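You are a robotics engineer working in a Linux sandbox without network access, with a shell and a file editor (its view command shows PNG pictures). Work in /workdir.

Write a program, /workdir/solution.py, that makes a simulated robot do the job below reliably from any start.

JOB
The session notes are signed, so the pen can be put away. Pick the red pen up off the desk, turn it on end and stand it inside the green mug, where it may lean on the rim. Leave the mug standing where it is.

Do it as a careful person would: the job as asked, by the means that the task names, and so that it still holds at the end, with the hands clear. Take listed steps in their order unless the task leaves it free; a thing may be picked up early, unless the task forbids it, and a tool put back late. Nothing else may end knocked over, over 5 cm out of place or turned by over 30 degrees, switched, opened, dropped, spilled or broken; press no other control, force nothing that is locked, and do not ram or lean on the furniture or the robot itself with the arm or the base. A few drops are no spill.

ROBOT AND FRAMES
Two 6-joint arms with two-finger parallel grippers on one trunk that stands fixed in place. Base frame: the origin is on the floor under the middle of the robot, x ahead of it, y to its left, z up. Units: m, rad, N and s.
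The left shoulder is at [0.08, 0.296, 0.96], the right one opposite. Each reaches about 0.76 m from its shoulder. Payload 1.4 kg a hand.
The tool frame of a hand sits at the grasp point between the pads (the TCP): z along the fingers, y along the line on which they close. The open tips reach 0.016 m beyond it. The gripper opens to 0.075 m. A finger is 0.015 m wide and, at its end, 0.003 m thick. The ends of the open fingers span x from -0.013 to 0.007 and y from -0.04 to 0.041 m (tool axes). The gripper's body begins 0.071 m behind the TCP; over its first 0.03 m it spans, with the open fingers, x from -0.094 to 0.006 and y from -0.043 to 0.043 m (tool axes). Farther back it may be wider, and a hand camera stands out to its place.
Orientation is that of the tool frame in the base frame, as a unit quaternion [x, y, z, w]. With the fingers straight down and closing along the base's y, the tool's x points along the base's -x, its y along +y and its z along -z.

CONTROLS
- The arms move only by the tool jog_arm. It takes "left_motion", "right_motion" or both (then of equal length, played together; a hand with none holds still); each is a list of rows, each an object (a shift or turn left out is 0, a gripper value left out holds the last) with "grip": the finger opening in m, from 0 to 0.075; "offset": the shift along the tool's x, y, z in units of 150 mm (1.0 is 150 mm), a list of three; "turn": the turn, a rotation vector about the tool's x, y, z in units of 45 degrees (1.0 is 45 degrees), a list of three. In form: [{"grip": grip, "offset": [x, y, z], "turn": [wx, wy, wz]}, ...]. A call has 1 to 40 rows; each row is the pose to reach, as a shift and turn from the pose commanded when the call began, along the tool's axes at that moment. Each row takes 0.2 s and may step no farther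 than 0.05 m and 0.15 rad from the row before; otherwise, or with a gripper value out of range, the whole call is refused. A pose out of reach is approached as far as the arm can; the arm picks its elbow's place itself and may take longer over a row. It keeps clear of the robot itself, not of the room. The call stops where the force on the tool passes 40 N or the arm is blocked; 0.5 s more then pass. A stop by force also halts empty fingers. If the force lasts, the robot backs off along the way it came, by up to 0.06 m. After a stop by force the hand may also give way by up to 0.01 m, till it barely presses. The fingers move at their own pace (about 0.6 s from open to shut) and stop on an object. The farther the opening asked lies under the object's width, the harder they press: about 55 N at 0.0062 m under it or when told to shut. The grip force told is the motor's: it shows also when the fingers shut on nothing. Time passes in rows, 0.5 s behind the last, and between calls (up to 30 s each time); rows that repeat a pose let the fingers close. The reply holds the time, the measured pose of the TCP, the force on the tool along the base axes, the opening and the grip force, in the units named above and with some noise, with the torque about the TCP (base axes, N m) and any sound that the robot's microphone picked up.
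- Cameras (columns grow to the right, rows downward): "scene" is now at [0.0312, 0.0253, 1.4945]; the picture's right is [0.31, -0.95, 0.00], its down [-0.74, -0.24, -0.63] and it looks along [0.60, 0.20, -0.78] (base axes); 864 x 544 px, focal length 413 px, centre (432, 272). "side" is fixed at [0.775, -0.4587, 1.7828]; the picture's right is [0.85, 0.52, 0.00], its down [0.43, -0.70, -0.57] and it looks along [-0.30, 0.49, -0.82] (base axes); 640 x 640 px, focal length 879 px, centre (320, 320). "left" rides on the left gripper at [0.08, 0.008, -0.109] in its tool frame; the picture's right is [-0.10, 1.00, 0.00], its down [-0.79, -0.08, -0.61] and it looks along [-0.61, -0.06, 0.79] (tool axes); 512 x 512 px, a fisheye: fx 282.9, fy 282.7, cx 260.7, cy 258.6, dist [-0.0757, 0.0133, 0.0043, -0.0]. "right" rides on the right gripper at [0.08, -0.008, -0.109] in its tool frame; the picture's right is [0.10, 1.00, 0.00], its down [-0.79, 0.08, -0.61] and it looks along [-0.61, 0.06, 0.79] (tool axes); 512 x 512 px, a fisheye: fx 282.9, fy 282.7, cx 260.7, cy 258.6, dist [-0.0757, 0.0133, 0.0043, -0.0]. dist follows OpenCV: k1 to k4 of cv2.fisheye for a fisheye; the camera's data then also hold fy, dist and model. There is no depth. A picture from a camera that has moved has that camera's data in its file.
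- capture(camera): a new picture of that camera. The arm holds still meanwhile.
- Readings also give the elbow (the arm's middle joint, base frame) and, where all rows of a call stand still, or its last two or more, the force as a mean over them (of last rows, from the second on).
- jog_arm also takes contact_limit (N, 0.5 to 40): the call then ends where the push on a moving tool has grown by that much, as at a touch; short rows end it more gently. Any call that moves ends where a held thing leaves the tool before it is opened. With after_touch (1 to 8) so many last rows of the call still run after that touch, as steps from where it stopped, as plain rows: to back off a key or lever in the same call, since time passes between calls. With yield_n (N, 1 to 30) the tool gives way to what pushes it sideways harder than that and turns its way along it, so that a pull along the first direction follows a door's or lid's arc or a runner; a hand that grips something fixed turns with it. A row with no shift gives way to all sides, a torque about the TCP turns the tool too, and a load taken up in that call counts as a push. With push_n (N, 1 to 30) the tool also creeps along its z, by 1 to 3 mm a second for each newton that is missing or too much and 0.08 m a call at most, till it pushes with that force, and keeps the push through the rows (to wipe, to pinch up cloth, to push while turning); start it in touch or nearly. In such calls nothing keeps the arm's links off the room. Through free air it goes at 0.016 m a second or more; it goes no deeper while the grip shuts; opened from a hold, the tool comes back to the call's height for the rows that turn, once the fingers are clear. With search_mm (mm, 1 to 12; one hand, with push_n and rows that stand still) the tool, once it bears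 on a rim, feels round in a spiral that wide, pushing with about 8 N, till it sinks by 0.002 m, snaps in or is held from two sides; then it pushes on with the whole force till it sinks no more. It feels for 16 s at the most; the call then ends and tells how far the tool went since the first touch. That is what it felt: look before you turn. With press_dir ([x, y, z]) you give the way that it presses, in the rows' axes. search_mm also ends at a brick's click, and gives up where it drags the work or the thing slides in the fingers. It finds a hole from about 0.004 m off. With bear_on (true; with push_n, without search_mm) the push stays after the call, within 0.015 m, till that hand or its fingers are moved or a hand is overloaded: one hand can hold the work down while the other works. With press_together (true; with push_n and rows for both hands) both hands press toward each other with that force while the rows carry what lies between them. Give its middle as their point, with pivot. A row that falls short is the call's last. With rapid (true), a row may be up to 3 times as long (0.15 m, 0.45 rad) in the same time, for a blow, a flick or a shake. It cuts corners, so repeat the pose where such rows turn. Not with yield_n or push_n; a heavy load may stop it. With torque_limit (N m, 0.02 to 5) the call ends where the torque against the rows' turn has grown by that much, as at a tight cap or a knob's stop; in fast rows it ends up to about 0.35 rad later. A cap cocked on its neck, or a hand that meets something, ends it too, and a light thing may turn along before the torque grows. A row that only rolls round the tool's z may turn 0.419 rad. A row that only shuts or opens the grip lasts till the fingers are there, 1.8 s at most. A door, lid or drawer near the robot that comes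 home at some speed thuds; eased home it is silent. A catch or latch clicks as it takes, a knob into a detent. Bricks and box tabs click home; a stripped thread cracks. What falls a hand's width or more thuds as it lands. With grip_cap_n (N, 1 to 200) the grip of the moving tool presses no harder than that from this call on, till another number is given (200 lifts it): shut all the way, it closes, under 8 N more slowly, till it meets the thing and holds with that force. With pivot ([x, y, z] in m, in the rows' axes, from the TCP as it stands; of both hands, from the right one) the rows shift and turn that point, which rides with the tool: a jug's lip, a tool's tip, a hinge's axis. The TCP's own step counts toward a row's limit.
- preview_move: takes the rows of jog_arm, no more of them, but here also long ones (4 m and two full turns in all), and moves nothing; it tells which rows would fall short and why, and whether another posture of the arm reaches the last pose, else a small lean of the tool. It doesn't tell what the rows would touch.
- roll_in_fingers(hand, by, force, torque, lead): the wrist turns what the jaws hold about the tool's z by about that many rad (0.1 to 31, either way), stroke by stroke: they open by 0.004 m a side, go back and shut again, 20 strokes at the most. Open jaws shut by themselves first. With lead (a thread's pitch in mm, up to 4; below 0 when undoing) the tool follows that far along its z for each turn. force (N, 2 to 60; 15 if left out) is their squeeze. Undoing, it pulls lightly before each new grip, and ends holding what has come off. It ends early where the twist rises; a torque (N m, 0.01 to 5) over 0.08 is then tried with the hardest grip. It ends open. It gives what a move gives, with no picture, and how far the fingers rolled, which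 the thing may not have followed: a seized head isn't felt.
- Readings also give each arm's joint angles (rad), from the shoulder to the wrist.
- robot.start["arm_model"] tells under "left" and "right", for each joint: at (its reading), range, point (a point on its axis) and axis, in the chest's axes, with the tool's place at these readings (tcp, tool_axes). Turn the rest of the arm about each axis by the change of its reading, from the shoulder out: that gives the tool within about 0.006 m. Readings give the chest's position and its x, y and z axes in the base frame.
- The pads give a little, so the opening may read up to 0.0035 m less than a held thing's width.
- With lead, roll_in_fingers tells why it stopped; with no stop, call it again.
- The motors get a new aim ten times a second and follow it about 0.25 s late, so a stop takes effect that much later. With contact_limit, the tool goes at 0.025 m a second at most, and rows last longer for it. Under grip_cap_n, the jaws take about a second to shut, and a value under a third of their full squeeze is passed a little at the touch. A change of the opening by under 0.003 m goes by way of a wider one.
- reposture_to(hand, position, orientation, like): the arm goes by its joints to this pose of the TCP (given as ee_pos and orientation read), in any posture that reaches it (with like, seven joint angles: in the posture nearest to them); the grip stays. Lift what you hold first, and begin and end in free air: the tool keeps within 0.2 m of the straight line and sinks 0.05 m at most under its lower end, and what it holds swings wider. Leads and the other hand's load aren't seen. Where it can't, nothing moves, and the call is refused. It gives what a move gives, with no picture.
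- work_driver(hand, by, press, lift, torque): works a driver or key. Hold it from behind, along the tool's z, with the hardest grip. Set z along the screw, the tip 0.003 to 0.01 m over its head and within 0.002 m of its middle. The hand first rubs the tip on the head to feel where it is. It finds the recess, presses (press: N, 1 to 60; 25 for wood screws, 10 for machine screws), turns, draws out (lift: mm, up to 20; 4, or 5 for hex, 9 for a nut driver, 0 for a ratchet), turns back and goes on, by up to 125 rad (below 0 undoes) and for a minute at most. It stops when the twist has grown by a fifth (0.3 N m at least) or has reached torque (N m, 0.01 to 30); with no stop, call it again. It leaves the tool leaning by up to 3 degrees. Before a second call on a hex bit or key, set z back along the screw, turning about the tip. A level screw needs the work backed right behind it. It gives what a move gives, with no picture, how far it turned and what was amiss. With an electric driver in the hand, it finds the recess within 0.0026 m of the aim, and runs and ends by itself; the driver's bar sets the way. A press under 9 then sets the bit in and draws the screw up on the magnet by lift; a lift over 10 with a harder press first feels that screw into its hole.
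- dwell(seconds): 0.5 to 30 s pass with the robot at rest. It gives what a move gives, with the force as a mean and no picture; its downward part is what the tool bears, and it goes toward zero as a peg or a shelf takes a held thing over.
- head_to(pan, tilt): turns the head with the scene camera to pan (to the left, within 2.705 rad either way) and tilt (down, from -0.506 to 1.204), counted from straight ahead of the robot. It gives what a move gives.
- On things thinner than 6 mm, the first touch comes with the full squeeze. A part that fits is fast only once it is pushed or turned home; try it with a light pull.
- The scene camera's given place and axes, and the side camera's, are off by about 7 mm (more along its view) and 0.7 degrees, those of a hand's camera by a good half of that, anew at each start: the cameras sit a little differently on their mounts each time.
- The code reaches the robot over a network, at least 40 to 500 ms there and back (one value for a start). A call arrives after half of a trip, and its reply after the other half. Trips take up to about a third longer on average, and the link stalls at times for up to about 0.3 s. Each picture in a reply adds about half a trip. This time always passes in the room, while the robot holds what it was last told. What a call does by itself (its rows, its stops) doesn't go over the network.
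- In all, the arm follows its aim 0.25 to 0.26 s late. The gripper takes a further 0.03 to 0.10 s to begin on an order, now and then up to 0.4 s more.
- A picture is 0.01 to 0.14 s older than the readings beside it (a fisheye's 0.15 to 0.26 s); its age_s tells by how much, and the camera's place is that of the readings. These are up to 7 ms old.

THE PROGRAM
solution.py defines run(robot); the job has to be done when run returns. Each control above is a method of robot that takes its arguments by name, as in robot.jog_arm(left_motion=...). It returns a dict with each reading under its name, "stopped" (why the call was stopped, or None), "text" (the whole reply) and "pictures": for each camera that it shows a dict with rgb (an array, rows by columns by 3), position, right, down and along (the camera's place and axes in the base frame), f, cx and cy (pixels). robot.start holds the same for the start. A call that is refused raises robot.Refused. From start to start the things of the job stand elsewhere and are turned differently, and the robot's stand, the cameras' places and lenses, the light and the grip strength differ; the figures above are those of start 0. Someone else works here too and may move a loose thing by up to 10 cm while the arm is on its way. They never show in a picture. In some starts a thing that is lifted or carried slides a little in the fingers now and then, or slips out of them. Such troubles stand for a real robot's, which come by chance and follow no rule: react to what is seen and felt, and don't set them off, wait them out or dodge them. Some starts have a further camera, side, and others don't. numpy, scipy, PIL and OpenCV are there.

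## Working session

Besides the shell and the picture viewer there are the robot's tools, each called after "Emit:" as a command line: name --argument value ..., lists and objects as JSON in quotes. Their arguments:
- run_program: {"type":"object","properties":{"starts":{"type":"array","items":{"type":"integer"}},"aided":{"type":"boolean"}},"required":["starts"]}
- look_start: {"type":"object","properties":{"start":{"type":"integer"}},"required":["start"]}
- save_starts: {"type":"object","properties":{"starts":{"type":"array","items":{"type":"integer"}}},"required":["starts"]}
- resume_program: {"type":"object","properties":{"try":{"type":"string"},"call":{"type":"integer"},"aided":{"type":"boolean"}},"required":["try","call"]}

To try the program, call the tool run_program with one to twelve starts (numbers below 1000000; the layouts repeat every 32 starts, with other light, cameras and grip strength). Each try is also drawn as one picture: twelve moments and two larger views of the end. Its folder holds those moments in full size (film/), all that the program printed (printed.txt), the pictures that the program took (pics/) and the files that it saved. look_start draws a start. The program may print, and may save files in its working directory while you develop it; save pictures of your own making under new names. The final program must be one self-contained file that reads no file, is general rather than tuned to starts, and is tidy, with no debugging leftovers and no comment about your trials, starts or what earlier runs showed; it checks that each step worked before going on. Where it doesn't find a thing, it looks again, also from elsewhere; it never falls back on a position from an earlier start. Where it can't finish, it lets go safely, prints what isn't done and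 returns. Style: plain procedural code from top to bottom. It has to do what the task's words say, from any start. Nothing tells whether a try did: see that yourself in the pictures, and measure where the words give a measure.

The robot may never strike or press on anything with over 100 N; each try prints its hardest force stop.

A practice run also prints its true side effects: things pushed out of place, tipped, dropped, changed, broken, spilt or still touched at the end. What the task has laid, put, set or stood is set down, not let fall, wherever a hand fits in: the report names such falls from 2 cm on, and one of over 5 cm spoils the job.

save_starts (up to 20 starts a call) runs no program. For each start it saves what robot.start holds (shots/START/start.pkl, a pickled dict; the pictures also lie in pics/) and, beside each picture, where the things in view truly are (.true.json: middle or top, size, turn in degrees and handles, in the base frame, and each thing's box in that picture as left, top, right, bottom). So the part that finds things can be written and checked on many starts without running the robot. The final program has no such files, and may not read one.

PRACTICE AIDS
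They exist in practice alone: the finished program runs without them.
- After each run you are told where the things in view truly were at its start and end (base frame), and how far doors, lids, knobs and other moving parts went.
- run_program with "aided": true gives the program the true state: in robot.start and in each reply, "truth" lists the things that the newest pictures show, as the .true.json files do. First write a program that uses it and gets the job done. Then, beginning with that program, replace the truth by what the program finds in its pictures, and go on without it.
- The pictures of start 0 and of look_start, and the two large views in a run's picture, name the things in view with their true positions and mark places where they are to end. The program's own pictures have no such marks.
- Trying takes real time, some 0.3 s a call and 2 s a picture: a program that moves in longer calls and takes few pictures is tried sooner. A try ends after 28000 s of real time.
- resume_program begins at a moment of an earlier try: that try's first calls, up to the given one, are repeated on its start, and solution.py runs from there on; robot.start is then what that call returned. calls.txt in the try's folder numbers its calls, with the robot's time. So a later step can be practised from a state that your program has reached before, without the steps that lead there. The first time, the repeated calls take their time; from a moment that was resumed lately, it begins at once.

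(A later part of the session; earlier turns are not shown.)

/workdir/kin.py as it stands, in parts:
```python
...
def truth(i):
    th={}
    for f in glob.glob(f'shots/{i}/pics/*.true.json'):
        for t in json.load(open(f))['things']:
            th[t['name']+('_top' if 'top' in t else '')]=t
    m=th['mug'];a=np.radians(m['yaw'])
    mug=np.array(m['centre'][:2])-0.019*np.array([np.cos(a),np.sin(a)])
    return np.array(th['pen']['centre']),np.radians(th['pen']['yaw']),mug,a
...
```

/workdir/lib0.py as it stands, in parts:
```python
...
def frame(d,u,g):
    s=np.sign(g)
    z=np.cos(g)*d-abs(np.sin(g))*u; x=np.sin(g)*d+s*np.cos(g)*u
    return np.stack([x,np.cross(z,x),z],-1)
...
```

View /workdir/pics/a.png

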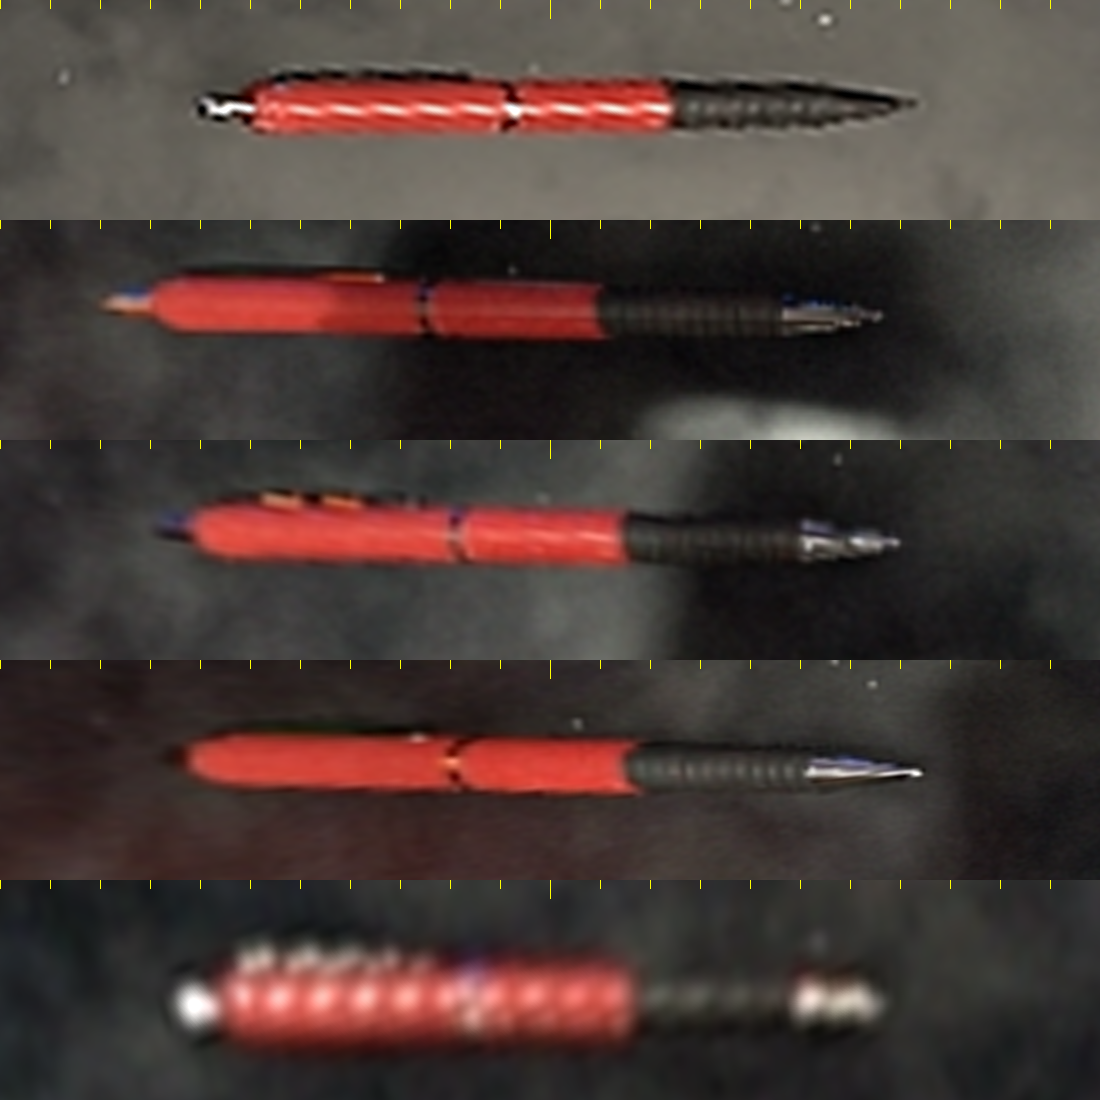

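```bash
mkdir -p /workdir/src; cd /workdir/src; cat > a_head.py <<'E'
"""Pick the red pen up off the desk and stand it in the green mug.

The pen is taken by one end with the hand tilted along it, so that tilting the hand the other way hangs the
pen upright under the hand's camera. Where neither arm can do both, the pen is first laid down turned.
"""
import itertools

import cv2
import numpy as np
from scipy.spatial.transform import Rotation

UP = np.array([0.0, 0.0, 1.0])
HANDS = ("left", "right")

# The desk, the mug and the pen. Places on the pen count from its middle toward its point.
DESK = 0.76
WORK_AREA = ((0.28, 0.80), (-0.50, 0.50))
MUG_RADIUS, MUG_BORE, HANDLE_REACH = 0.039, 0.035, 0.077
MUG_FLOOR, MUG_RIM = DESK + 0.007, DESK + 0.095
PEN_HALF, PEN_RADIUS = 0.071, 0.005
BARREL, BAND = (-0.062, 0.021), -0.010
HOLD = 0.045

# The arms and hands.
ARM_BASE = {"left": np.array([0.06, 0.3, 0.96]), "right": np.array([0.06, -0.3, 0.96])}
SHOULDER_OUT, UPPER_ARM, WRIST_LINK = 0.02, 0.264, 0.074
FOREARM, FOREARM_KINK = np.hypot(0.245, 0.06), np.arctan2(0.06, 0.245)
WRIST_TO_TCP = np.array([0.044, 0.0, 0.1663])
PARK = {"left": np.array([0.28, 0.45, 0.98]), "right": np.array([0.28, -0.45, 0.98])}
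FINGERS_DOWN = np.diag([-1.0, 1.0, -1.0])
PINCH = np.array([0.0, 0.0, 0.011])
OPENING, SQUEEZE = 0.04, 25.0
LOOK_HEIGHT, HOVER = 0.09, 0.025


# ---------------------------------------------------------------- geometry

def unit(v):
    return v / np.linalg.norm(v, axis=-1, keepdims=True)


def heading(angle):
    angle = np.asarray(angle, float)
    return np.stack([np.cos(angle), np.sin(angle), np.zeros_like(angle)], -1)


def turn_between(a, b):
    """The rotation vector that takes the orientation a to b, in a's axes."""
    return Rotation.from_matrix(a.T @ b).as_rotvec()


def hand_frame(pen_way, hand_side, slant):
    """The tool's axes when its z makes the angle slant with the pen, which runs out on the side away from the
    camera. hand_side is the normal of the pen on which the hand lies."""
    z = np.cos(slant) * pen_way - np.sin(slant) * hand_side
    x = -np.sin(slant) * pen_way - np.cos(slant) * hand_side
    return np.stack([x, np.cross(z, x), z], -1)


def joints_for(hand, place, axes):
    """Joint angles (swing, shoulder, elbow, pitch, sideways, roll) for tool poses, and the reach left over."""
    wrist = place - axes @ WRIST_TO_TCP - ARM_BASE[hand]
    swing = np.arctan2(wrist[..., 1], wrist[..., 0])
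    out, across = heading(swing), heading(swing + np.pi / 2)
    x, z = axes[..., 0], axes[..., 2]
    sideways = np.arcsin(np.clip((z * across).sum(-1), -1, 1))
    dip = np.arctan2(-z[..., 2], (z * out).sum(-1))
    x_unrolled = -np.sin(dip)[..., None] * out - np.cos(dip)[..., None] * UP
    roll = np.arctan2((x * np.cross(z, x_unrolled)).sum(-1), (x * x_unrolled).sum(-1))
    a = np.hypot(wrist[..., 0], wrist[..., 1]) - SHOULDER_OUT - WRIST_LINK * np.cos(dip)
    b = wrist[..., 2] + WRIST_LINK * np.sin(dip)
    span = np.hypot(a, b)
    bend = np.arccos(np.clip((span ** 2 - UPPER_ARM ** 2 - FOREARM ** 2) / (2 * UPPER_ARM * FOREARM), -1, 1))
    shoulder = np.arctan2(a, b) - np.arctan2(FOREARM * np.sin(bend), UPPER_ARM + FOREARM * np.cos(bend))
    elbow = bend + FOREARM_KINK
    pitch = dip - shoulder - elbow + np.pi / 2
    return np.stack([swing, shoulder, elbow, pitch, sideways, roll], -1), UPPER_ARM + FOREARM - span


def poses_for(hand, joints):
    """The tool's places and axes for rows of joint angles."""
    swing, shoulder, elbow, pitch, sideways, roll = (joints[:, k, None] for k in range(6))
    out, across = heading(swing[:, 0]), heading(swing[:, 0] + np.pi / 2)
    fore = shoulder + elbow - FOREARM_KINK
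    dip = shoulder + elbow + pitch - np.pi / 2
    ahead = np.cos(dip) * out - np.sin(dip) * UP
    wrist = (ARM_BASE[hand] + (SHOULDER_OUT + UPPER_ARM * np.sin(shoulder) + FOREARM * np.sin(fore)) * out
             + (UPPER_ARM * np.cos(shoulder) + FOREARM * np.cos(fore)) * UP + WRIST_LINK * ahead)
    z = np.cos(sideways) * ahead + np.sin(sideways) * across
    x_unrolled = -np.sin(dip) * out - np.cos(dip) * UP
    x = np.cos(roll) * x_unrolled + np.sin(roll) * np.cross(z, x_unrolled)
    axes = np.stack([x, np.cross(z, x), z], -1)
    return wrist + axes @ WRIST_TO_TCP, axes


def leeway(hand, place, axes):
    """How far tool poses lie from the arm's limits, in rad; below 0 they are out of reach."""
    q, reach_left = joints_for(hand, place, axes)
    return np.minimum.reduce([reach_left / 0.12, 2.7 - q[..., 2], 1.536 - abs(q[..., 3]), 1.35 - abs(q[..., 4]),
                              2.059 - abs(q[..., 5])])


def hand_outline():
    """Points on the outside of the half open hand, its camera and its wrist, in the tool frame."""
    half = OPENING / 2
    points = []
    for side in (-1, 1):
        for x, y in ((0.02, half), (-0.045, half), (0.0, half + 0.04), (-0.045, half + 0.04)):
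            points += list(np.linspace([np.clip(x, -0.013, 0.007), side * (half + 0.003), 0.016],
                                       [x, side * y, -0.064], 5))
    points += itertools.product((-0.094, -0.044, 0.006), (-0.055, 0, 0.055), (-0.071, -0.101))
    points += itertools.product((-0.08, -0.01), (-0.035, 0.035), (-0.14, -0.2))
    points += itertools.product((0.06, 0.1), (-0.025, 0.025), (-0.09, -0.13))
    return np.array(points)


def to_base(place, axes, points):
    """Tool frame points in the base frame, for one pose or many."""
    return place[..., None, :] + points @ np.swapaxes(axes, -1, -2)


def gap_to_mug(points, mug):
    """The least distance of each set of points from the mug, with its handle wherever that may be."""
    offset = points[..., :2] - mug["place"][:2]
    above = points[..., 2] - MUG_RIM
    gap = np.hypot(np.maximum(np.linalg.norm(offset, axis=-1) - MUG_RADIUS, 0), np.maximum(above, 0))
    for way in heading(mug["handles"]):
        aside = np.linalg.norm(offset - (HANDLE_REACH - 0.02) * way[:2], axis=-1) - 0.02
        gap = np.minimum(gap, np.hypot(np.maximum(aside, 0), np.maximum(above + 0.008, 0)))
    return gap.min(-1)


E
cat > b_plan.py <<'E'
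# ---------------------------------------------------------------- planning

def grasp_pose(pen, grasp):
    """The tool pose at which the finger ends pinch the lying pen as the grasp says."""
    way = grasp["end"] * pen["way"]
    side = np.cos(grasp["cant"]) * UP + np.sin(grasp["cant"]) * np.cross(UP, way)
    axes = hand_frame(way, side, grasp["slant"])
    return pen["place"] - grasp["hold"] * way - axes @ PINCH, axes


def grasp_leeway(pen, mug, grasp):
    """How easy a grasp is: the joints' leeway at the pen and above it, less if the hand comes near the mug."""
    place, axes = grasp_pose(pen, grasp)
    places = place[..., None, :] + np.outer([0.0, 0.03, 0.06], UP)
    axes = np.broadcast_to(axes[..., None, :, :], places.shape + (3,))
    gap = gap_to_mug(to_base(places, axes, hand_outline()), mug).min(-1)
    return np.minimum(leeway(grasp["hand"], places, axes).min(-1), (gap - 0.012) * 12)


def insertion_places(mug, axes, slant, length):
    """The tool's places with the pen's low end over the mug's middle, and with it on the mug's floor."""
    way_in_hand = np.array([-np.sin(slant), 0.0, np.cos(slant)])
    way = axes @ way_in_hand
    to_end = axes @ (PINCH + length * way_in_hand)
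    over = mug["place"] + (MUG_RIM - DESK + HOVER) * UP
    floor = mug["place"] + (MUG_FLOOR - DESK) * UP + (way / -way[..., 2:] + UP) * (MUG_RIM - MUG_FLOOR) / 2
    return over - to_end, floor - to_end


def best_insertion(hand, mug, slant, length):
    """The hand's orientation for standing the pen in the mug, as upright as the arm allows, and its merit."""
    leans = [(0.0, 0.0)] + list(itertools.product(np.radians([8, 15, 21]), np.radians(np.arange(0, 360, 30))))
    lean, toward = np.repeat(np.array(leans), 72, axis=0).T
    way = np.sin(lean)[:, None] * heading(toward) - np.cos(lean)[:, None] * UP
    side = heading(np.tile(np.radians(np.arange(0, 360, 5)), len(leans)))
    axes = hand_frame(way, unit(side - (side * way).sum(-1, keepdims=True) * way), slant)
    over, down = insertion_places(mug, axes, slant, length)
    free = np.minimum(leeway(hand, over, axes), leeway(hand, down, axes))
    merit = np.minimum(free, 0.3) - 0.9 * lean ** 2 + 0.02 * free
    best = merit.argmax()
    return axes[best], free[best], merit[best]


def end_grasps():
    """All grasps by an end of the pen that leave enough of it free to reach the mug's floor."""
    return [dict(hand=hand, end=end, slant=np.radians(slant), cant=np.radians(cant), hold=HOLD)
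            for hand in HANDS for end in (1, -1) for slant in (55, 62, 70) for cant in (0, -6, 6, -12, 12)]


def direct_options(pen, mug):
    """The end grasps, each with its leeway and its merit from the desk to the mug, for one pen or many."""
    insertions = {}
    for grasp in end_grasps():
        key = grasp["hand"], grasp["slant"]
        if key not in insertions:
            insertions[key] = best_insertion(grasp["hand"], mug, grasp["slant"], PEN_HALF + HOLD)
        _, free_at_mug, merit_at_mug = insertions[key]
        free = grasp_leeway(pen, mug, grasp)
        merit = np.minimum(free, 0.3) - 1.5 * grasp["cant"] ** 2 + 0.02 * np.minimum(free, 1.0)
        yield grasp, np.minimum(free, free_at_mug), np.minimum(merit, merit_at_mug) + 0.3 * (merit + merit_at_mug)


def plan_turning(pen, mug):
    """A grasp near the pen's middle, and a place close by to lay it from which it can go into the mug."""
    shifts = [np.zeros(3)] + [far * heading(a) for far in (0.035, 0.07) for a in np.radians(np.arange(0, 360, 45))]
    turns = np.radians(np.arange(-90, 91, 15))
    shift = np.repeat(np.array(shifts), len(turns), axis=0)
    turn = np.tile(turns, len(shifts))
    laid = dict(place=pen["place"] + shift, way=heading(np.arctan2(pen["way"][1], pen["way"][0]) + turn))
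    along = np.linspace(-PEN_HALF, PEN_HALF, 7)[:, None]
    points = laid["place"][:, None] + along * laid["way"][:, None]
    nearest_front = min(0.45, (pen["place"] + along * pen["way"])[:, 0].min())
    fits = ((gap_to_mug(points, mug) > 0.035) & (points[..., 0].min(-1) >= nearest_front)
            & (points[..., 0].max(-1) < 0.70) & (abs(points[..., 1]).max(-1) < 0.30))
    afterwards = np.max([merit for _, _, merit in direct_options(laid, mug)], axis=0)
    worth = np.where(fits, afterwards - 0.6 * np.linalg.norm(shift, axis=1) - 0.03 * abs(turn), -np.inf)
    best, plan = -np.inf, None
    for hand, end, slant, cant, hold in itertools.product(HANDS, (1, -1), (105, 90, 75, 60), (0, -12, 12),
                                                          (0.0, 0.03)):
        grasp = dict(hand=hand, end=end, slant=np.radians(slant), cant=np.radians(cant), hold=hold)
        free_here = grasp_leeway(pen, mug, grasp)
        if free_here < 0.03:
            continue
        free = np.minimum(free_here, grasp_leeway(laid, mug, grasp))
        merit = worth + 1.5 * np.minimum(free, 0.25) - 1.5 * grasp["cant"] ** 2 - hold
        merit[free < 0.03] = -np.inf
        k = merit.argmax()
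        if merit[k] > best:
            best, plan = merit[k], dict(grasp, lay_at=dict(place=laid["place"][k], way=laid["way"][k]))
    return plan


def plan_grasp(pen, mug, earlier=None):
    """The best grasp, or None. An earlier choice is kept to while it is nearly as good."""
    options = list(direct_options(pen, mug))
    if earlier:
        options = [(g, free, merit + 0.08 * (g["hand"] == earlier["hand"] and g["end"] == earlier["end"]))
                   for g, free, merit in options]
    for least in (0.08 if earlier and "lay_at" not in earlier else 0.13, 0.02):
        usable = [option for option in options if option[1] >= least]
        grasp = max(usable, key=lambda option: option[2])[0] if usable else plan_turning(pen, mug)
        if grasp:
            return grasp
    return None


def plan_path(hand, start, goal, mug, load):
    """Tool poses from start to goal that stay in reach and keep the hand and its load off the desk and the mug."""
    t = np.linspace(0, 1, 41)[:, None]
    first, last = joints_for(hand, *start)[0], joints_for(hand, *goal)[0]
    by_joints, axes = poses_for(hand, first + t * (last - first))
    by_joints += (1 - t) * (start[0] - by_joints[0]) + t * (goal[0] - by_joints[-1])
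    straight = start[0] + t * (goal[0] - start[0])
    arch = np.sin(np.pi / 2 * np.minimum(1, 3 * np.minimum(t, 1 - t))) * UP
    outline = np.vstack([hand_outline(), load])
    best, path = -np.inf, None
    for rise, share in itertools.product(np.arange(0, 0.16, 0.025), (0.0, 0.5, 1.0)):
        places = straight + share * (by_joints - straight) + rise * arch
        points = to_base(places, axes, outline)
        gap = np.minimum(gap_to_mug(points, mug), points[..., 2].min(-1) - DESK)
        wanted = np.minimum(0.04, np.minimum(gap[0] + 0.1 * t, gap[-1] + 0.1 * (1 - t)))[:, 0]
        free = leeway(hand, places, axes)
        merit = (20 * (gap - wanted).min() + 2 * min(0.0, free.min() - min(0.08, free[0], free[-1]))
                 - 0.2 * rise - 0.01 * share)
        if merit > best:
            best, path = merit, list(zip(places, axes))
    return path


E
cd ..; cat > t_plan.py <<'E'
import time,sys
exec(open('src/a_head.py').read()+open('src/b_plan.py').read())
from kin import truth
np.set_printoptions(precision=2,suppress=True,linewidth=200)
for i in range(32):
    p,yaw,m,a=truth(i)
    pen=dict(place=p,way=heading(yaw));mug=dict(place=np.array([*m,DESK]),handles=a+np.radians([-20,0,20]))
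    t0=time.time();g=plan_grasp(pen,mug);t1=time.time()-t0
    s='%2d %.1fs '%(i,t1)
    while g:
        h=g['hand']
        s+='%s end %2d slant %3.0f cant %3.0f hold %.3f free %.2f '%(h[0],g['end'],np.degrees(g['slant']),np.degrees(g['cant']),g['hold'],grasp_leeway(pen,mug,g))
        if 'lay_at' not in g: break
        s+='RELAY shift %s turn %.0f -> '%((g['lay_at']['place']-pen['place'])[:2],np.degrees(np.arccos(np.clip(g['lay_at']['way']@pen['way'],-1,1))))
        pen=g['lay_at'];g=plan_grasp(pen,mug)
    R,free,mer=best_insertion(h,mug,g['slant'],PEN_HALF+HOLD)
    w=np.array([-np.sin(g['slant']),0,np.cos(g['slant'])])
    over,down=insertion_places(mug,R,g['slant'],PEN_HALF+HOLD)
    P,Rg=grasp_pose(pen,g)
    load=PINCH+np.linspace(-.03,.125,8)[:,None]*w
    path=plan_path(h,(P+.06*UP,Rg),(over,R),mug,load)
    pl=np.array([a for a,b in path]);ax=np.array([b for a,b in path])
    pts=to_base(pl,ax,np.vstack([hand_outline(),load]))
    print(s,'| lean %2.0f free %.2f'%(np.degrees(np.arccos(-(R@w)[2])),free),joints_for(h,over,R)[0][3:],'path free %.2f gap %.3f low %.3f top %.2f xmin %.2f'%(leeway(h,pl,ax).min(),gap_to_mug(pts,mug).min(),pts[...,2].min()-DESK,pl[:,2].max(),to_base(pl,ax,load)[...,0].min()), 'roll0 %.1f'%joints_for(h,P,Rg)[0][5])
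E
python3 t_plan.py
```

```text
Still running in the background as job /tmp/bash_jobs.1000/3c038dc9e1b6 (pid 1360).
```

```bash
cat /tmp/bash_jobs.1000/3c038dc9e1b6/stdout /tmp/bash_jobs.1000/3c038dc9e1b6/stderr; ps aux | head -20
```

```text
USER       PID %CPU %MEM    VSZ   RSS TTY      STAT START   TIME COMMAND
root         1  0.2  0.3  65264 12952 ?        S<Ll 16:42   0:06 /process_api --firecracker-init --addr 0.0.0.0:2024 --max-ws-buffer-size 32768 --block-local-connections --log-vsock-port 5002 --control-vsock-port 5001 --listen-vsock-port 2024 --tcp-readiness-only --auth-required
root         2  0.0  0.0      0     0 ?        S    16:42   0:00 [kthreadd]
root         3  0.0  0.0      0     0 ?        S    16:42   0:00 [pool_workqueue_release]
root         4  0.0  0.0      0     0 ?        I<   16:42   0:00 [kworker/R-rcu_gp]
root         5  0.0  0.0      0     0 ?        I<   16:42   0:00 [kworker/R-sync_wq]
root         6  0.0  0.0      0     0 ?        I<   16:42   0:00 [kworker/R-kvfree_rcu_reclaim]
root         7  0.0  0.0      0     0 ?        I<   16:42   0:00 [kworker/R-slub_flushwq]
root         8  0.0  0.0      0     0 ?        I<   16:42   0:00 [kworker/R-netns]
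root        10  0.0  0.0      0     0 ?        I<   16:42   0:00 [kworker/0:0H]
root        11  0.0  0.0      0     0 ?        I    16:42   0:00 [kworker/0:1-virtio_vsock]
root        13  0.0  0.0      0     0 ?        I<   16:42   0:00 [kworker/R-mm_percpu_wq]
root        14  0.0  0.0      0     0 ?        S    16:42   0:00 [ksoftirqd/0]
root        15  0.0  0.0      0     0 ?        I    16:42   0:01 [rcu_preempt]
root        16  0.0  0.0      0     0 ?        S    16:42   0:00 [rcu_exp_par_gp_kthread_worker/0]
root        17  0.0  0.0      0     0 ?        S    16:42   0:00 [rcu_exp_gp_kthread_worker]
root        18  0.0  0.0      0     0 ?        S    16:42   0:00 [migration/0]
root        19  0.0  0.0      0     0 ?        I<   16:42   0:00 [kworker/R-vmap_drain]
root        20  0.0  0.0      0     0 ?        I<   16:42   0:00 [kworker/R-vmap_drain_helpers]
root        21  0.0  0.0      0     0 ?        S    16:42   0:00 [cpuhp/0]
```

```bash
kill -- -$(cat /tmp/bash_jobs.1000/3c038dc9e1b6/pid); cd /workdir; sed -i 's/    while g:/    for _ in range(3):/' t_plan.py; timeout 200 python3 -u t_plan.py
```

```text
 0 0.0s l end -1 slant  55 cant   0 hold 0.045 free 0.64  | lean 21 free 0.24 [ 0.73 -0.92 -1.81] path free 0.12 gap 0.017 low 0.057 top 1.02 xmin 0.52 roll0 1.1
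 1 0.0s r end -1 slant  55 cant   6 hold 0.045 free 0.33  | lean  8 free 0.30 [1.02 1.05 1.74] path free 0.21 gap 0.016 low 0.055 top 1.01 xmin 0.48 roll0 -1.3
 2 0.0s r end -1 slant  55 cant   0 hold 0.045 free 0.54  | lean 15 free 0.33 [ 0.89 -0.98 -1.71] path free 0.13 gap 0.016 low 0.057 top 1.03 xmin 0.47 roll0 -0.8
 3 0.0s r end -1 slant  55 cant  12 hold 0.045 free 0.36  | lean 21 free 0.27 [ 0.71 -1.04 -1.77] path free 0.13 gap 0.017 low 0.052 top 1.02 xmin 0.49 roll0 -1.0
 4 0.0s r end  1 slant  62 cant   0 hold 0.045 free 0.29  | lean  8 free 0.35 [1.11 0.97 1.68] path free 0.04 gap 0.016 low 0.057 top 1.02 xmin 0.35 roll0 1.8
 5 0.0s r end  1 slant  55 cant -12 hold 0.045 free 0.16  | lean 15 free 0.36 [ 0.87 -0.96 -1.7 ] path free 0.11 gap 0.016 low 0.052 top 1.00 xmin 0.43 roll0 0.8
 6 0.0s l end  1 slant  55 cant   0 hold 0.045 free 0.61  | lean 15 free 0.34 [0.86 0.95 1.72] path free 0.17 gap 0.016 low 0.057 top 1.03 xmin 0.46 roll0 0.9
 7 0.7s l end  1 slant  75 cant   0 hold 0.000 free 0.36 RELAY shift [-0.02 -0.02] turn 15 -> r end  1 slant  55 cant   0 hold 0.045 free 0.33  | lean 21 free 0.32 [ 0.73 -0.98 -1.74] path free 0.16 gap 0.017 low 0.057 top 1.00 xmin 0.45 roll0 0.1
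 8 0.0s r end  1 slant  55 cant -12 hold 0.045 free 0.17  | lean  0 free 0.35 [1.11 0.96 1.71] path free 0.03 gap 0.016 low 0.052 top 1.03 xmin 0.44 roll0 1.1
 9 0.0s r end  1 slant  55 cant   0 hold 0.045 free 0.39  | lean 15 free 0.27 [ 0.78 -0.96 -1.79] path free 0.21 gap 0.016 low 0.057 top 1.03 xmin 0.42 roll0 -0.8
10 0.0s l end  1 slant  55 cant   0 hold 0.045 free 0.68  | lean 15 free 0.26 [0.88 0.99 1.76] path free 0.19 gap 0.016 low 0.057 top 1.01 xmin 0.36 roll0 -1.4
11 0.0s r end  1 slant  62 cant   6 hold 0.045 free 0.38  | lean  8 free 0.33 [0.99 1.02 1.71] path free 0.17 gap 0.016 low 0.055 top 1.01 xmin 0.46 roll0 -0.8
12 0.0s l end  1 slant  62 cant   0 hold 0.045 free 0.55  | lean  8 free 0.28 [1.   1.   1.77] path free 0.15 gap 0.016 low 0.057 top 1.01 xmin 0.47 roll0 -1.0
13 0.0s r end -1 slant  55 cant   0 hold 0.045 free 0.31  | lean 15 free 0.27 [0.87 0.99 1.76] path free 0.18 gap 0.016 low 0.057 top 1.01 xmin 0.46 roll0 -0.1
14 0.0s r end -1 slant  55 cant   0 hold 0.045 free 0.70  | lean  8 free 0.35 [1.02 0.96 1.71] path free 0.17 gap 0.016 low 0.057 top 1.01 xmin 0.46 roll0 -0.3
15 0.0s l end -1 slant  55 cant   0 hold 0.045 free 0.30  | lean 21 free 0.28 [ 0.76 -0.87 -1.78] path free 0.19 gap 0.017 low 0.057 top 1.00 xmin 0.45 roll0 1.5
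16 0.0s l end -1 slant  62 cant   0 hold 0.045 free 0.66  | lean 15 free 0.33 [ 0.82 -1.01 -1.73] path free 0.33 gap 0.016 low 0.057 top 1.01 xmin 0.43 roll0 0.2
17 0.0s r end  1 slant  55 cant   0 hold 0.045 free 0.58  | lean 21 free 0.24 [0.72 0.92 1.82] path free 0.13 gap 0.017 low 0.057 top 1.02 xmin 0.43 roll0 0.8
18 0.0s l end  1 slant  62 cant   0 hold 0.045 free 0.31  | lean 21 free 0.24 [0.7  0.99 1.81] path free 0.11 gap 0.017 low 0.057 top 1.00 xmin 0.49 roll0 -0.6
19 0.0s l end -1 slant  55 cant   0 hold 0.045 free 0.56  | lean 21 free 0.15 [ 0.68 -0.88 -1.91] path free 0.15 gap 0.017 low 0.057 top 1.00 xmin 0.41 roll0 0.4
20 0.0s r end  1 slant  55 cant   0 hold 0.045 free 0.89  | lean  8 free 0.40 [ 1.05 -0.95 -1.64] path free 0.34 gap 0.016 low 0.057 top 1.01 xmin 0.40 roll0 0.4
21 0.8s l end  1 slant  60 cant   0 hold 0.000 free 0.28 RELAY shift [0.   0.07] turn 15 -> r end -1 slant  55 cant   0 hold 0.045 free 0.50  | lean  0 free 0.31 [1.14 0.95 1.74] path free 0.15 gap 0.016 low 0.057 top 1.03 xmin 0.46 roll0 -0.5
22 0.0s r end  1 slant  62 cant   0 hold 0.045 free 0.62  | lean 21 free 0.32 [ 0.72 -0.98 -1.74] path free 0.32 gap 0.017 low 0.057 top 1.00 xmin 0.41 roll0 -0.6
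23 0.8s l end  1 slant  75 cant   0 hold 0.000 free 0.44 RELAY shift [-0.02 -0.02] turn 15 -> l end  1 slant  75 cant   0 hold 0.000 free 0.53 RELAY shift [0. 0.] turn 0 -> l end  1 slant  75 cant   0 hold 0.000 free 0.53 RELAY shift [0. 0.] turn 0 ->  | lean 21 free -0.32 [0.54 0.83 2.31] path free -0.30 gap 0.017 low 0.058 top 1.00 xmin 0.48 roll0 -1.0Traceback (most recent call last):
  File "/workdir/t_plan.py", line 11, in <module>
    h=g['hand']
      ~^^^^^^^^
TypeError: 'NoneType' object is not subscriptable
```

```bash
cd /workdir; python3 - <<'E'
s=open('src/b_plan.py').read()
s=s.replace("merit = np.minimum(free, 0.3) - 0.9 * lean ** 2 + 0.02 * free","merit = np.minimum(free, 0.2) - 0.9 * lean ** 2 + 0.02 * free")
s=s.replace("merit = np.minimum(free, 0.3) - 1.5 * grasp[\"cant\"] ** 2 + 0.02 * np.minimum(free, 1.0)","merit = np.minimum(free, 0.25) - 1.5 * grasp[\"cant\"] ** 2 + 0.02 * np.minimum(free, 1.0)")
s=s.replace("np.max([merit for _, _, merit in direct_options(laid, mug)], axis=0)","np.max([merit - 10 * np.maximum(0.16 - free, 0) for _, free, merit in direct_options(laid, mug)],\n                        axis=0)")
s=s.replace("for far in (0.035, 0.07)","for far in (0.035, 0.07, 0.11)")
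open('src/b_plan.py','w').write(s)
s=open('t_plan.py').read()
s=s.replace("        h=g['hand']","        if g is None: break\n        h=g['hand']").replace("    R,free,mer=","    if g is None: print(s,'NONE',p,yaw,m,a);continue\n    R,free,mer=").replace("for i in range(32):","for i in map(int,sys.argv[1:]):")
open('t_plan.py','w').write(s)
E
timeout 200 python3 -u t_plan.py 5 7 19 21 23 24 25 26 27 28 29 30 31
```

```text
 5 0.0s r end  1 slant  55 cant -12 hold 0.045 free 0.16  | lean  8 free 0.20 [ 0.91 -0.94 -1.86] path free 0.09 gap 0.016 low 0.052 top 1.01 xmin 0.43 roll0 0.8
 7 1.0s l end  1 slant  75 cant   0 hold 0.000 free 0.36 RELAY shift [ 0.   -0.04] turn 0 -> r end  1 slant  55 cant  -6 hold 0.045 free 0.24  | lean 15 free 0.16 [ 0.73 -0.95 -1.9 ] path free 0.10 gap 0.016 low 0.055 top 1.00 xmin 0.47 roll0 0.4
19 0.0s l end -1 slant  55 cant   0 hold 0.045 free 0.56  | lean 21 free 0.15 [ 0.68 -0.88 -1.91] path free 0.15 gap 0.017 low 0.057 top 1.00 xmin 0.41 roll0 0.4
21 1.1s l end  1 slant  60 cant   0 hold 0.000 free 0.28 RELAY shift [0.   0.07] turn 15 -> r end -1 slant  55 cant   0 hold 0.045 free 0.50  | lean  0 free 0.31 [1.14 0.95 1.74] path free 0.15 gap 0.016 low 0.057 top 1.03 xmin 0.46 roll0 -0.5
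23 1.0s l end  1 slant  75 cant   0 hold 0.000 free 0.44 RELAY shift [ 0.   -0.07] turn 0 -> l end  1 slant  75 cant   0 hold 0.000 free 0.25 RELAY shift [0. 0.] turn 0 -> l end  1 slant  75 cant   0 hold 0.000 free 0.25 RELAY shift [0. 0.] turn 0 ->  | lean 21 free -0.32 [0.54 0.83 2.31] path free -0.30 gap 0.017 low 0.058 top 1.00 xmin 0.50 roll0 -0.8
24 1.7s  NONE [ 0.62 -0.    0.77] 0.3490658503988659 [ 0.58 -0.1 ] -0.4537856055185257
25 0.0s r end  1 slant  55 cant   6 hold 0.045 free 0.26  | lean  0 free 0.39 [1.13 0.96 1.55] path free 0.11 gap 0.016 low 0.055 top 1.03 xmin 0.42 roll0 0.6
26 0.0s r end  1 slant  62 cant   0 hold 0.045 free 0.69  | lean 15 free 0.15 [0.77 1.09 1.89] path free 0.12 gap 0.016 low 0.057 top 1.00 xmin 0.45 roll0 -0.0
27 0.0s r end  1 slant  55 cant   6 hold 0.045 free 0.30  | lean  0 free 0.30 [1.24 0.96 1.66] path free 0.23 gap 0.016 low 0.055 top 1.01 xmin 0.38 roll0 -1.2
28 0.0s r end  1 slant  55 cant  -6 hold 0.045 free 0.26  | lean  8 free 0.27 [ 1.02 -0.95 -1.77] path free 0.10 gap 0.016 low 0.055 top 1.01 xmin 0.46 roll0 0.3
29 0.0s r end -1 slant  55 cant   0 hold 0.045 free 0.80  | lean  8 free 0.20 [0.97 0.95 1.85] path free 0.09 gap 0.016 low 0.057 top 1.02 xmin 0.48 roll0 0.2
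30 1.0s l end  1 slant  60 cant   0 hold 0.000 free 0.45 RELAY shift [0. 0.] turn 0 -> l end  1 slant  60 cant   0 hold 0.000 free 0.45 RELAY shift [0. 0.] turn 0 -> l end  1 slant  60 cant   0 hold 0.000 free 0.45 RELAY shift [0. 0.] turn 0 ->  | lean 21 free 0.08 [ 0.58 -0.95 -1.98] path free 0.08 gap 0.017 low 0.057 top 1.02 xmin 0.50 roll0 0.3
31 0.9s l end  1 slant  60 cant   0 hold 0.030 free 0.25 RELAY shift [-0.04  0.  ] turn 15 -> r end  1 slant  55 cant  -6 hold 0.045 free 0.35  | lean  8 free 0.21 [ 0.96 -0.96 -1.85] path free 0.13 gap 0.016 low 0.055 top 1.01 xmin 0.50 roll0 0.8
```

```bash
cd /workdir; python3 - <<'E'
s=open('src/a_head.py').read()
s=s.replace('''    """The tool's axes when its z makes the angle slant with the pen, which runs out on the side away from the
    camera. hand_side is the normal of the pen on which the hand lies."""
    z = np.cos(slant) * pen_way - np.sin(slant) * hand_side
    x = -np.sin(slant) * pen_way - np.cos(slant) * hand_side
''','''    """The tool's axes when the pen runs out at the angle slant from its z: away from the hand's camera, or toward
    it if slant is below 0. hand_side is the normal of the pen on which the hand lies."""
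    z = np.cos(slant) * pen_way - abs(np.sin(slant)) * hand_side
    x = -np.sin(slant) * pen_way - np.sign(slant) * np.cos(slant) * hand_side
''')
s=s.replace("itertools.product((0.06, 0.1), (-0.025, 0.025), (-0.09, -0.13))","itertools.product((0.062, 0.1), (-0.022, 0.022), (-0.092, -0.13))")
s=s.replace("OPENING, SQUEEZE = 0.04, 25.0","OPENING, SQUEEZE = 0.034, 25.0")
open('src/a_head.py','w').write(s)
s=open('src/b_plan.py').read()
s=s.replace('''    way = grasp["end"] * pen["way"]
    side = np.cos(grasp["cant"]) * UP + np.sin(grasp["cant"]) * np.cross(UP, way)
    axes = hand_frame(way, side, grasp["slant"])
    return pen["place"] - grasp["hold"] * way - axes @ PINCH, axes
''','''    way = grasp["end"] * pen["way"]
    held_way = np.cos(grasp["skew"]) * way + np.sin(grasp["skew"]) * np.cross(UP, way)
    side = np.cos(grasp["cant"]) * UP + np.sin(grasp["cant"]) * np.cross(UP, held_way)
    axes = hand_frame(held_way, side, grasp["slant"])
    return pen["place"] - grasp["hold"] * way - axes @ PINCH, axes
''')
s=s.replace('''    free = np.minimum(leeway(hand, over, axes), leeway(hand, down, axes))
''','''    outline = hand_outline()
    body = to_base(down, axes, outline[outline[:, 2] < -0.04])
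    gap = np.minimum(gap_to_mug(body, mug), body[..., 2].min(-1) - DESK)
    free = np.minimum.reduce([leeway(hand, over, axes), leeway(hand, down, axes), (gap - 0.012) * 12])
''')
s=s.replace('''    return [dict(hand=hand, end=end, slant=np.radians(slant), cant=np.radians(cant), hold=HOLD)
            for hand in HANDS for end in (1, -1) for slant in (55, 62, 70) for cant in (0, -6, 6, -12, 12)]
''','''    return [dict(hand=hand, end=end, slant=np.radians(slant), cant=np.radians(cant), skew=np.radians(skew), hold=HOLD)
            for hand, end, slant, cant, skew in itertools.product(HANDS, (1, -1), SLANTS, CANTS, SKEWS)]
''')
s=s.replace('''1.5 * grasp["cant"] ** 2 + 0.02''','''4 * grasp["cant"] ** 2 - grasp["skew"] ** 2 + 0.02''')
open('src/b_plan.py','w').write(s)
E
cat > t_opt.py <<'E'
import time,sys
exec(open('src/a_head.py').read()+open('src/b_plan.py').read())
from kin import truth
C2=(55,62,70);C1=(-65,-75,-85,-95)
for i in range(32):
    p,yaw,m,a=truth(i)
    pen=dict(place=p,way=heading(yaw));mug=dict(place=np.array([*m,DESK]),handles=a+np.radians([-20,0,20]))
    s='%2d %s'%(i,m.round(2))
    for CANTS,SKEWS in(((0,),(0,)),((0,6,-6),(0,)),((0,6,-6),(0,12,-12)),((0,6,-6),(0,12,-12,24,-24))):
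        s+=' |'
        for SLANTS in (C2,C1):
            g,f,_=max(direct_options(pen,mug),key=lambda o:o[1])
            s+=' %5.2f %s%3.0f'%(f,g['hand'][0],np.degrees(g['slant']))
    print(s)
E
timeout 500 python3 -u t_opt.py
```

```text
 0 [0.66 0.09] |  0.24 l 55  0.18 l-65 |  0.24 l 55  0.19 l-65 |  0.24 l 55  0.35 l-65 |  0.24 l 55  0.35 l-65
 1 [ 0.61 -0.26] |  0.22 r 62  0.16 r-85 |  0.28 r 55  0.18 r-75 |  0.28 r 55  0.18 r-75 |  0.28 r 55  0.26 r-75
 2 [ 0.62 -0.12] |  0.28 r 62  0.35 l-65 |  0.28 r 62  0.35 l-65 |  0.28 r 62  0.35 l-65 |  0.28 r 62  0.35 l-65
 3 [ 0.62 -0.02] |  0.20 l 55  0.30 l-65 |  0.24 r 62  0.31 l-65 |  0.26 r 62  0.35 l-65 |  0.26 r 62  0.35 l-65
 4 [ 0.58 -0.2 ] |  0.27 r 62  0.35 r-65 |  0.27 r 62  0.35 r-65 |  0.27 r 62  0.35 r-65 |  0.27 r 62  0.35 r-65
 5 [ 0.62 -0.17] | -0.12 l 55  0.01 l-95 |  0.01 r 55  0.05 l-95 |  0.10 r 55  0.05 l-95 |  0.16 r 55  0.05 l-95
 6 [ 0.48 -0.09] |  0.20 l 70 -0.08 l-65 |  0.20 l 70 -0.08 l-65 |  0.20 l 70  0.17 l-65 |  0.20 l 70  0.35 l-65
 7 [ 0.64 -0.11] | -0.06 r 55 -0.24 l-95 |  0.03 r 55 -0.12 l-95 |  0.06 r 55  0.01 l-65 |  0.06 r 55  0.25 l-65
 8 [ 0.52 -0.13] |  0.20 l 62 -0.13 r-65 |  0.20 l 62  0.05 r-65 |  0.20 l 62  0.05 r-65 |  0.23 r 55  0.05 r-65
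 9 [ 0.62 -0.14] |  0.19 r 62  0.29 l-65 |  0.19 r 62  0.29 l-65 |  0.19 r 62  0.29 l-65 |  0.19 r 62  0.30 r-65
10 [0.62 0.08] |  0.26 l 55  0.35 l-65 |  0.26 l 55  0.35 l-65 |  0.26 l 55  0.35 l-65 |  0.26 l 55  0.35 l-65
11 [ 0.59 -0.18] |  0.26 r 62  0.20 l-65 |  0.26 r 62  0.29 l-65 |  0.26 r 62  0.29 l-65 |  0.26 r 62  0.29 l-65
12 [ 0.48 -0.07] |  0.23 l 55  0.14 l-65 |  0.23 l 55  0.14 l-65 |  0.23 l 55  0.26 l-65 |  0.23 l 55  0.35 l-65
13 [ 0.65 -0.21] |  0.27 r 55  0.16 l-65 |  0.27 r 55  0.16 l-65 |  0.27 r 55  0.16 l-65 |  0.27 r 55  0.16 l-65
14 [ 0.58 -0.13] |  0.28 r 62  0.26 l-75 |  0.28 r 62  0.27 l-65 |  0.28 r 62  0.27 l-65 |  0.28 r 62  0.27 l-65
15 [0.61 0.01] |  0.26 l 62  0.35 l-65 |  0.26 l 62  0.35 l-65 |  0.26 l 62  0.35 l-65 |  0.26 l 62  0.35 l-65
16 [ 0.55 -0.  ] |  0.22 l 62 -0.04 l-95 |  0.22 l 62 -0.01 l-95 |  0.22 l 62  0.00 l-95 |  0.22 l 62  0.03 l-95
17 [ 0.66 -0.09] |  0.19 r 55 -0.12 r-65 |  0.19 r 55 -0.11 r-65 |  0.19 r 55  0.14 r-65 |  0.19 r 55  0.35 r-65
18 [ 0.59 -0.04] |  0.24 l 62 -0.40 l-65 |  0.24 l 62 -0.39 l-75 |  0.24 l 62 -0.14 l-65 |  0.24 l 62  0.11 l-65
19 [0.67 0.06] |  0.15 l 55 -0.01 l-95 |  0.15 l 55  0.10 r-85 |  0.15 l 55  0.23 r-75 |  0.15 l 55  0.30 r-65
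20 [ 0.58 -0.22] |  0.26 r 55  0.07 l-65 |  0.26 r 55  0.08 l-65 |  0.26 r 55  0.27 l-75 |  0.26 r 55  0.27 l-75
21 [ 0.56 -0.17] |  0.04 l 55  0.26 l-75 |  0.04 l 55  0.26 l-75 |  0.04 l 55  0.26 l-75 |  0.04 l 55  0.26 l-75
22 [ 0.59 -0.01] |  0.23 r 55 -0.12 r-95 |  0.23 r 55 -0.08 r-95 |  0.23 r 55  0.04 r-95 |  0.23 r 55  0.22 r-65
23 [ 0.73 -0.04] | -0.09 r 55 -0.13 l-95 | -0.09 r 55 -0.01 l-95 | -0.09 r 55  0.10 l-65 | -0.09 r 55  0.21 l-65
24 [ 0.58 -0.1 ] | -0.14 r 55 -0.14 l-65 | -0.14 l 55 -0.14 l-65 | -0.11 l 55 -0.14 l-65 | -0.11 l 62 -0.14 l-65
25 [ 0.44 -0.1 ] |  0.19 l 62 -0.26 l-65 |  0.29 l 55 -0.25 l-65 |  0.31 l 55 -0.00 l-65 |  0.36 r 55  0.15 r-65
26 [ 0.68 -0.19] |  0.20 r 55  0.11 l-65 |  0.20 r 55  0.11 l-65 |  0.20 r 55  0.11 l-65 |  0.20 r 55  0.11 l-65
27 [ 0.53 -0.1 ] |  0.26 r 55  0.25 r-75 |  0.30 r 55  0.33 r-65 |  0.30 r 55  0.33 r-65 |  0.30 r 55  0.35 r-65
28 [ 0.61 -0.19] |  0.20 r 55  0.01 l-65 |  0.26 r 55  0.05 l-95 |  0.26 r 55  0.26 l-65 |  0.26 r 55  0.34 l-65
29 [ 0.63 -0.19] |  0.20 r 55  0.02 l-65 |  0.20 r 55  0.03 l-65 |  0.20 r 55  0.23 l-65 |  0.20 r 55  0.23 l-65
30 [0.67 0.03] |  0.11 l 55 -0.50 r-95 |  0.11 l 55 -0.28 r-95 |  0.11 l 55 -0.15 r-65 |  0.11 l 55  0.11 r-65
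31 [ 0.61 -0.11] |  0.02 l 55 -0.20 r-65 |  0.02 l 55 -0.02 r-65 |  0.02 r 55 -0.02 r-65 |  0.12 r 55 -0.02 r-65
```

```bash
cd /workdir; python3 - <<'E'
s=open('src/a_head.py').read()
s=s.replace("HOLD = 0.045","HOLD = 0.043").replace("LOOK_HEIGHT, HOVER = 0.09, 0.025","LOOK_HEIGHT, LIFT, HOVER = 0.115, 0.05, 0.025")
open('src/a_head.py','w').write(s)
s=open('src/b_plan.py').read()
s=s.replace("itertools.product(HANDS, (1, -1), SLANTS, CANTS, SKEWS)]","itertools.product(\n                HANDS, (1, -1), (55, 62, 70, -65, -75, -85), (0, -6, 6), (0, -12, 12))]")
s=s.replace("- grasp[\"skew\"] ** 2 + 0.02","- 2 * grasp[\"skew\"] ** 2 + 0.02")
a=s.index("    afterwards = np.max(");b=s.index("def plan_grasp")
s=s[:a]+'''    afterwards = np.max([merit - 10 * np.maximum(0.16 - free, 0) for grasp, free, merit in direct_options(laid, mug)
                         if grasp["skew"] == 0], axis=0)
    worth = np.where(fits, afterwards - 0.6 * np.linalg.norm(shift, axis=1) - 0.03 * abs(turn), -np.inf)
    best, plan = -np.inf, None
    for hand, end, slant, cant, hold in itertools.product(HANDS, (1, -1), (55, 65, 77, 90, 103, 115), (0, -6, 6),
                                                          (0.0, -0.04, 0.04)):
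        straight = dict(hand=hand, end=end, slant=np.radians(slant), cant=np.radians(cant), skew=0.0, hold=hold)
        grasps = [dict(straight, skew=skew) for skew in np.radians([0, -15, 15, -30, 30])]
        here = [(1.5 * min(free, 0.25) - grasp["skew"] ** 2, grasp)
                for grasp in grasps if (free := grasp_leeway(pen, mug, grasp)) > 0.03]
        if not here:
            continue
        merit_here, grasp = max(here, key=lambda option: option[0])
        free = grasp_leeway(laid, mug, straight)
        merit = worth + merit_here + np.minimum(free, 0.2) - 4 * grasp["cant"] ** 2 - abs(hold)
        merit[free < 0.05] = -np.inf
        k = merit.argmax()
        if merit[k] > best:
            best, plan = merit[k], dict(grasp, lay_at=dict(place=laid["place"][k], way=laid["way"][k]))
    return plan


'''+s[b:]
open('src/b_plan.py','w').write(s)
s=open('t_plan.py').read()
s=s.replace("cant %3.0f hold","cant %3.0f skew %3.0f hold").replace("np.degrees(g['cant']),","np.degrees(g['cant']),np.degrees(g['skew']),").replace("' ...","'").replace(" top %.2f xmin %.2f"," xmin %.2f").replace("pl[:,2].max(),","").replace(", 'roll0 %.1f'%joints_for(h,P,Rg)[0][5]","")
open('t_plan.py','w').write(s)
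E
timeout 500 python3 -u t_plan.py $(seq 0 31) | sed 's/slant/sl/g;s/hold 0.043 //g;s/cant   0 //g;s/skew   0 //g'
```

```text
 0 0.4s l end -1 sl -65 free 0.17  | lean  0 free 0.33 [ 0.29 -0.61  0.33] path free 0.09 gap 0.014 low 0.055 xmin 0.53
 1 0.4s r end -1 sl  62 free 0.26  | lean  0 free 0.23 [ 1.09 -1.07 -1.82] path free 0.08 gap 0.014 low 0.057 xmin 0.49
 2 0.4s l end  1 sl -75 free 0.35  | lean  0 free 0.24 [-0.   -0.49  0.14] path free 0.08 gap 0.014 low 0.057 xmin 0.45
 3 0.4s l end  1 sl -65 free 0.30  | lean  0 free 0.33 [ 0.23 -0.49  0.25] path free 0.17 gap 0.014 low 0.055 xmin 0.46
 4 0.4s r end  1 sl -65 free 0.41  | lean  0 free 0.33 [ 0.49 -0.97  0.74] path free 0.34 gap 0.014 low 0.055 xmin 0.35
 5 4.5s l end  1 sl  55 hold 0.000 free 0.74 RELAY shift [0. 0.] turn 45 -> l end  1 sl -75 free 0.31  | lean  8 free 0.25 [-0.34  0.23 -0.03] path free 0.31 gap 0.014 low 0.057 xmin 0.45
 6 0.4s l end  1 sl  62 free 0.44  | lean  8 free 0.20 [ 1.02 -1.09 -1.75] path free 0.13 gap 0.014 low 0.057 xmin 0.45
 7 4.8s l end  1 sl  55 hold 0.000 free 0.95 RELAY shift [0. 0.] turn 30 -> l end  1 sl -75 free 0.33  | lean  0 free 0.24 [-0.04 -0.1   0.03] path free 0.11 gap 0.014 low 0.057 xmin 0.49
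 8 0.4s l end  1 sl  55 free 0.66  | lean 15 free 0.15 [0.83 0.92 1.91] path free 0.15 gap 0.014 low 0.057 xmin 0.45
 9 0.4s l end -1 sl -75 free 0.40  | lean  0 free 0.24 [-0.03 -0.04  0.01] path free 0.24 gap 0.014 low 0.057 xmin 0.42
10 0.4s l end  1 sl -65 free 0.46  | lean  0 free 0.33 [ 0.43 -0.83  0.53] path free 0.30 gap 0.014 low 0.055 xmin 0.36
11 0.4s l end -1 sl -75 cant  -6 free 0.36  | lean  0 free 0.23 [-0.02  0.05 -0.01] path free 0.11 gap 0.014 low 0.055 xmin 0.44
12 0.4s l end  1 sl  55 free 0.58  | lean  8 free 0.22 [1.1  0.88 1.76] path free 0.13 gap 0.014 low 0.057 xmin 0.47
13 0.4s r end -1 sl  55 free 0.29  | lean 15 free 0.27 [0.87 0.99 1.76] path free 0.18 gap 0.014 low 0.057 xmin 0.47
14 0.4s r end -1 sl  55 free 0.68  | lean  0 free 0.21 [ 1.11 -0.94 -1.85] path free 0.12 gap 0.014 low 0.057 xmin 0.46
15 0.4s l end -1 sl -65 free 0.45  | lean  0 free 0.33 [ 0.36 -0.73  0.43] path free 0.09 gap 0.014 low 0.055 xmin 0.43
16 0.4s l end -1 sl  62 free 0.67  | lean  8 free 0.22 [1.   1.05 1.77] path free 0.14 gap 0.014 low 0.057 xmin 0.43
17 0.4s r end  1 sl  62 free 0.41  | lean 15 free 0.13 [ 0.73 -1.08 -1.92] path free 0.10 gap 0.014 low 0.057 xmin 0.43
18 0.4s l end  1 sl  55 free 0.40  | lean 15 free 0.15 [ 0.85 -0.85 -1.91] path free 0.15 gap 0.014 low 0.057 xmin 0.49
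19 0.4s r end  1 sl -75 cant   6 skew -12 free 0.24  | lean  0 free 0.24 [-0.03 -0.33  0.09] path free 0.09 gap 0.014 low 0.055 xmin 0.42
20 0.4s r end  1 sl  55 free 0.87  | lean  0 free 0.26 [ 1.11 -0.95 -1.79] path free 0.18 gap 0.014 low 0.057 xmin 0.40
21 0.4s l end  1 sl -65 free 0.33  | lean  0 free 0.24 [ 0.23 -0.04  0.02] path free 0.08 gap 0.014 low 0.055 xmin 0.44
22 0.4s r end  1 sl  62 free 0.63  | lean 15 free 0.23 [0.78 1.01 1.83] path free 0.22 gap 0.014 low 0.057 xmin 0.41
23 4.7s l end  1 sl  55 hold 0.000 free 0.93 RELAY shift [0. 0.] turn 30 -> l end  1 sl -75 free 0.41  | lean  8 free 0.17 [-0.15  0.12 -0.11] path free 0.08 gap 0.014 low 0.057 xmin 0.49
24 6.9s  NONE [ 0.62 -0.    0.77] 0.3490658503988659 [ 0.58 -0.1 ] -0.4537856055185257
25 0.4s r end  1 sl  55 cant   6 free 0.28  | lean  0 free 0.34 [ 1.14 -0.96 -1.53] path free 0.17 gap 0.014 low 0.055 xmin 0.42
26 0.4s r end  1 sl  62 free 0.68  | lean 15 free 0.14 [0.77 1.09 1.89] path free 0.12 gap 0.014 low 0.057 xmin 0.46
27 0.4s r end  1 sl  55 free 0.25  | lean  0 free 0.31 [1.23 0.96 1.66] path free 0.21 gap 0.014 low 0.057 xmin 0.38
28 0.4s r end  1 sl  55 cant  -6 free 0.24  | lean  8 free 0.28 [ 1.01 -0.95 -1.77] path free 0.09 gap 0.014 low 0.055 xmin 0.46
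29 0.4s r end -1 sl  55 free 0.79  | lean  8 free 0.20 [0.96 0.95 1.85] path free 0.09 gap 0.014 low 0.057 xmin 0.48
30 4.3s l end  1 sl  55 hold 0.000 free 0.52 RELAY shift [0. 0.] turn 45 -> l end  1 sl -65 free 0.35  | lean  0 free 0.33 [ 0.18 -0.13  0.06] path free 0.07 gap 0.014 low 0.055 xmin 0.51
31 3.9s l end  1 sl  55 hold 0.040 free 0.52 RELAY shift [-0.02 -0.02] turn 15 -> r end  1 sl  55 free 0.25  | lean  8 free 0.20 [ 0.95 -0.96 -1.85] path free 0.11 gap 0.014 low 0.057 xmin 0.51
```

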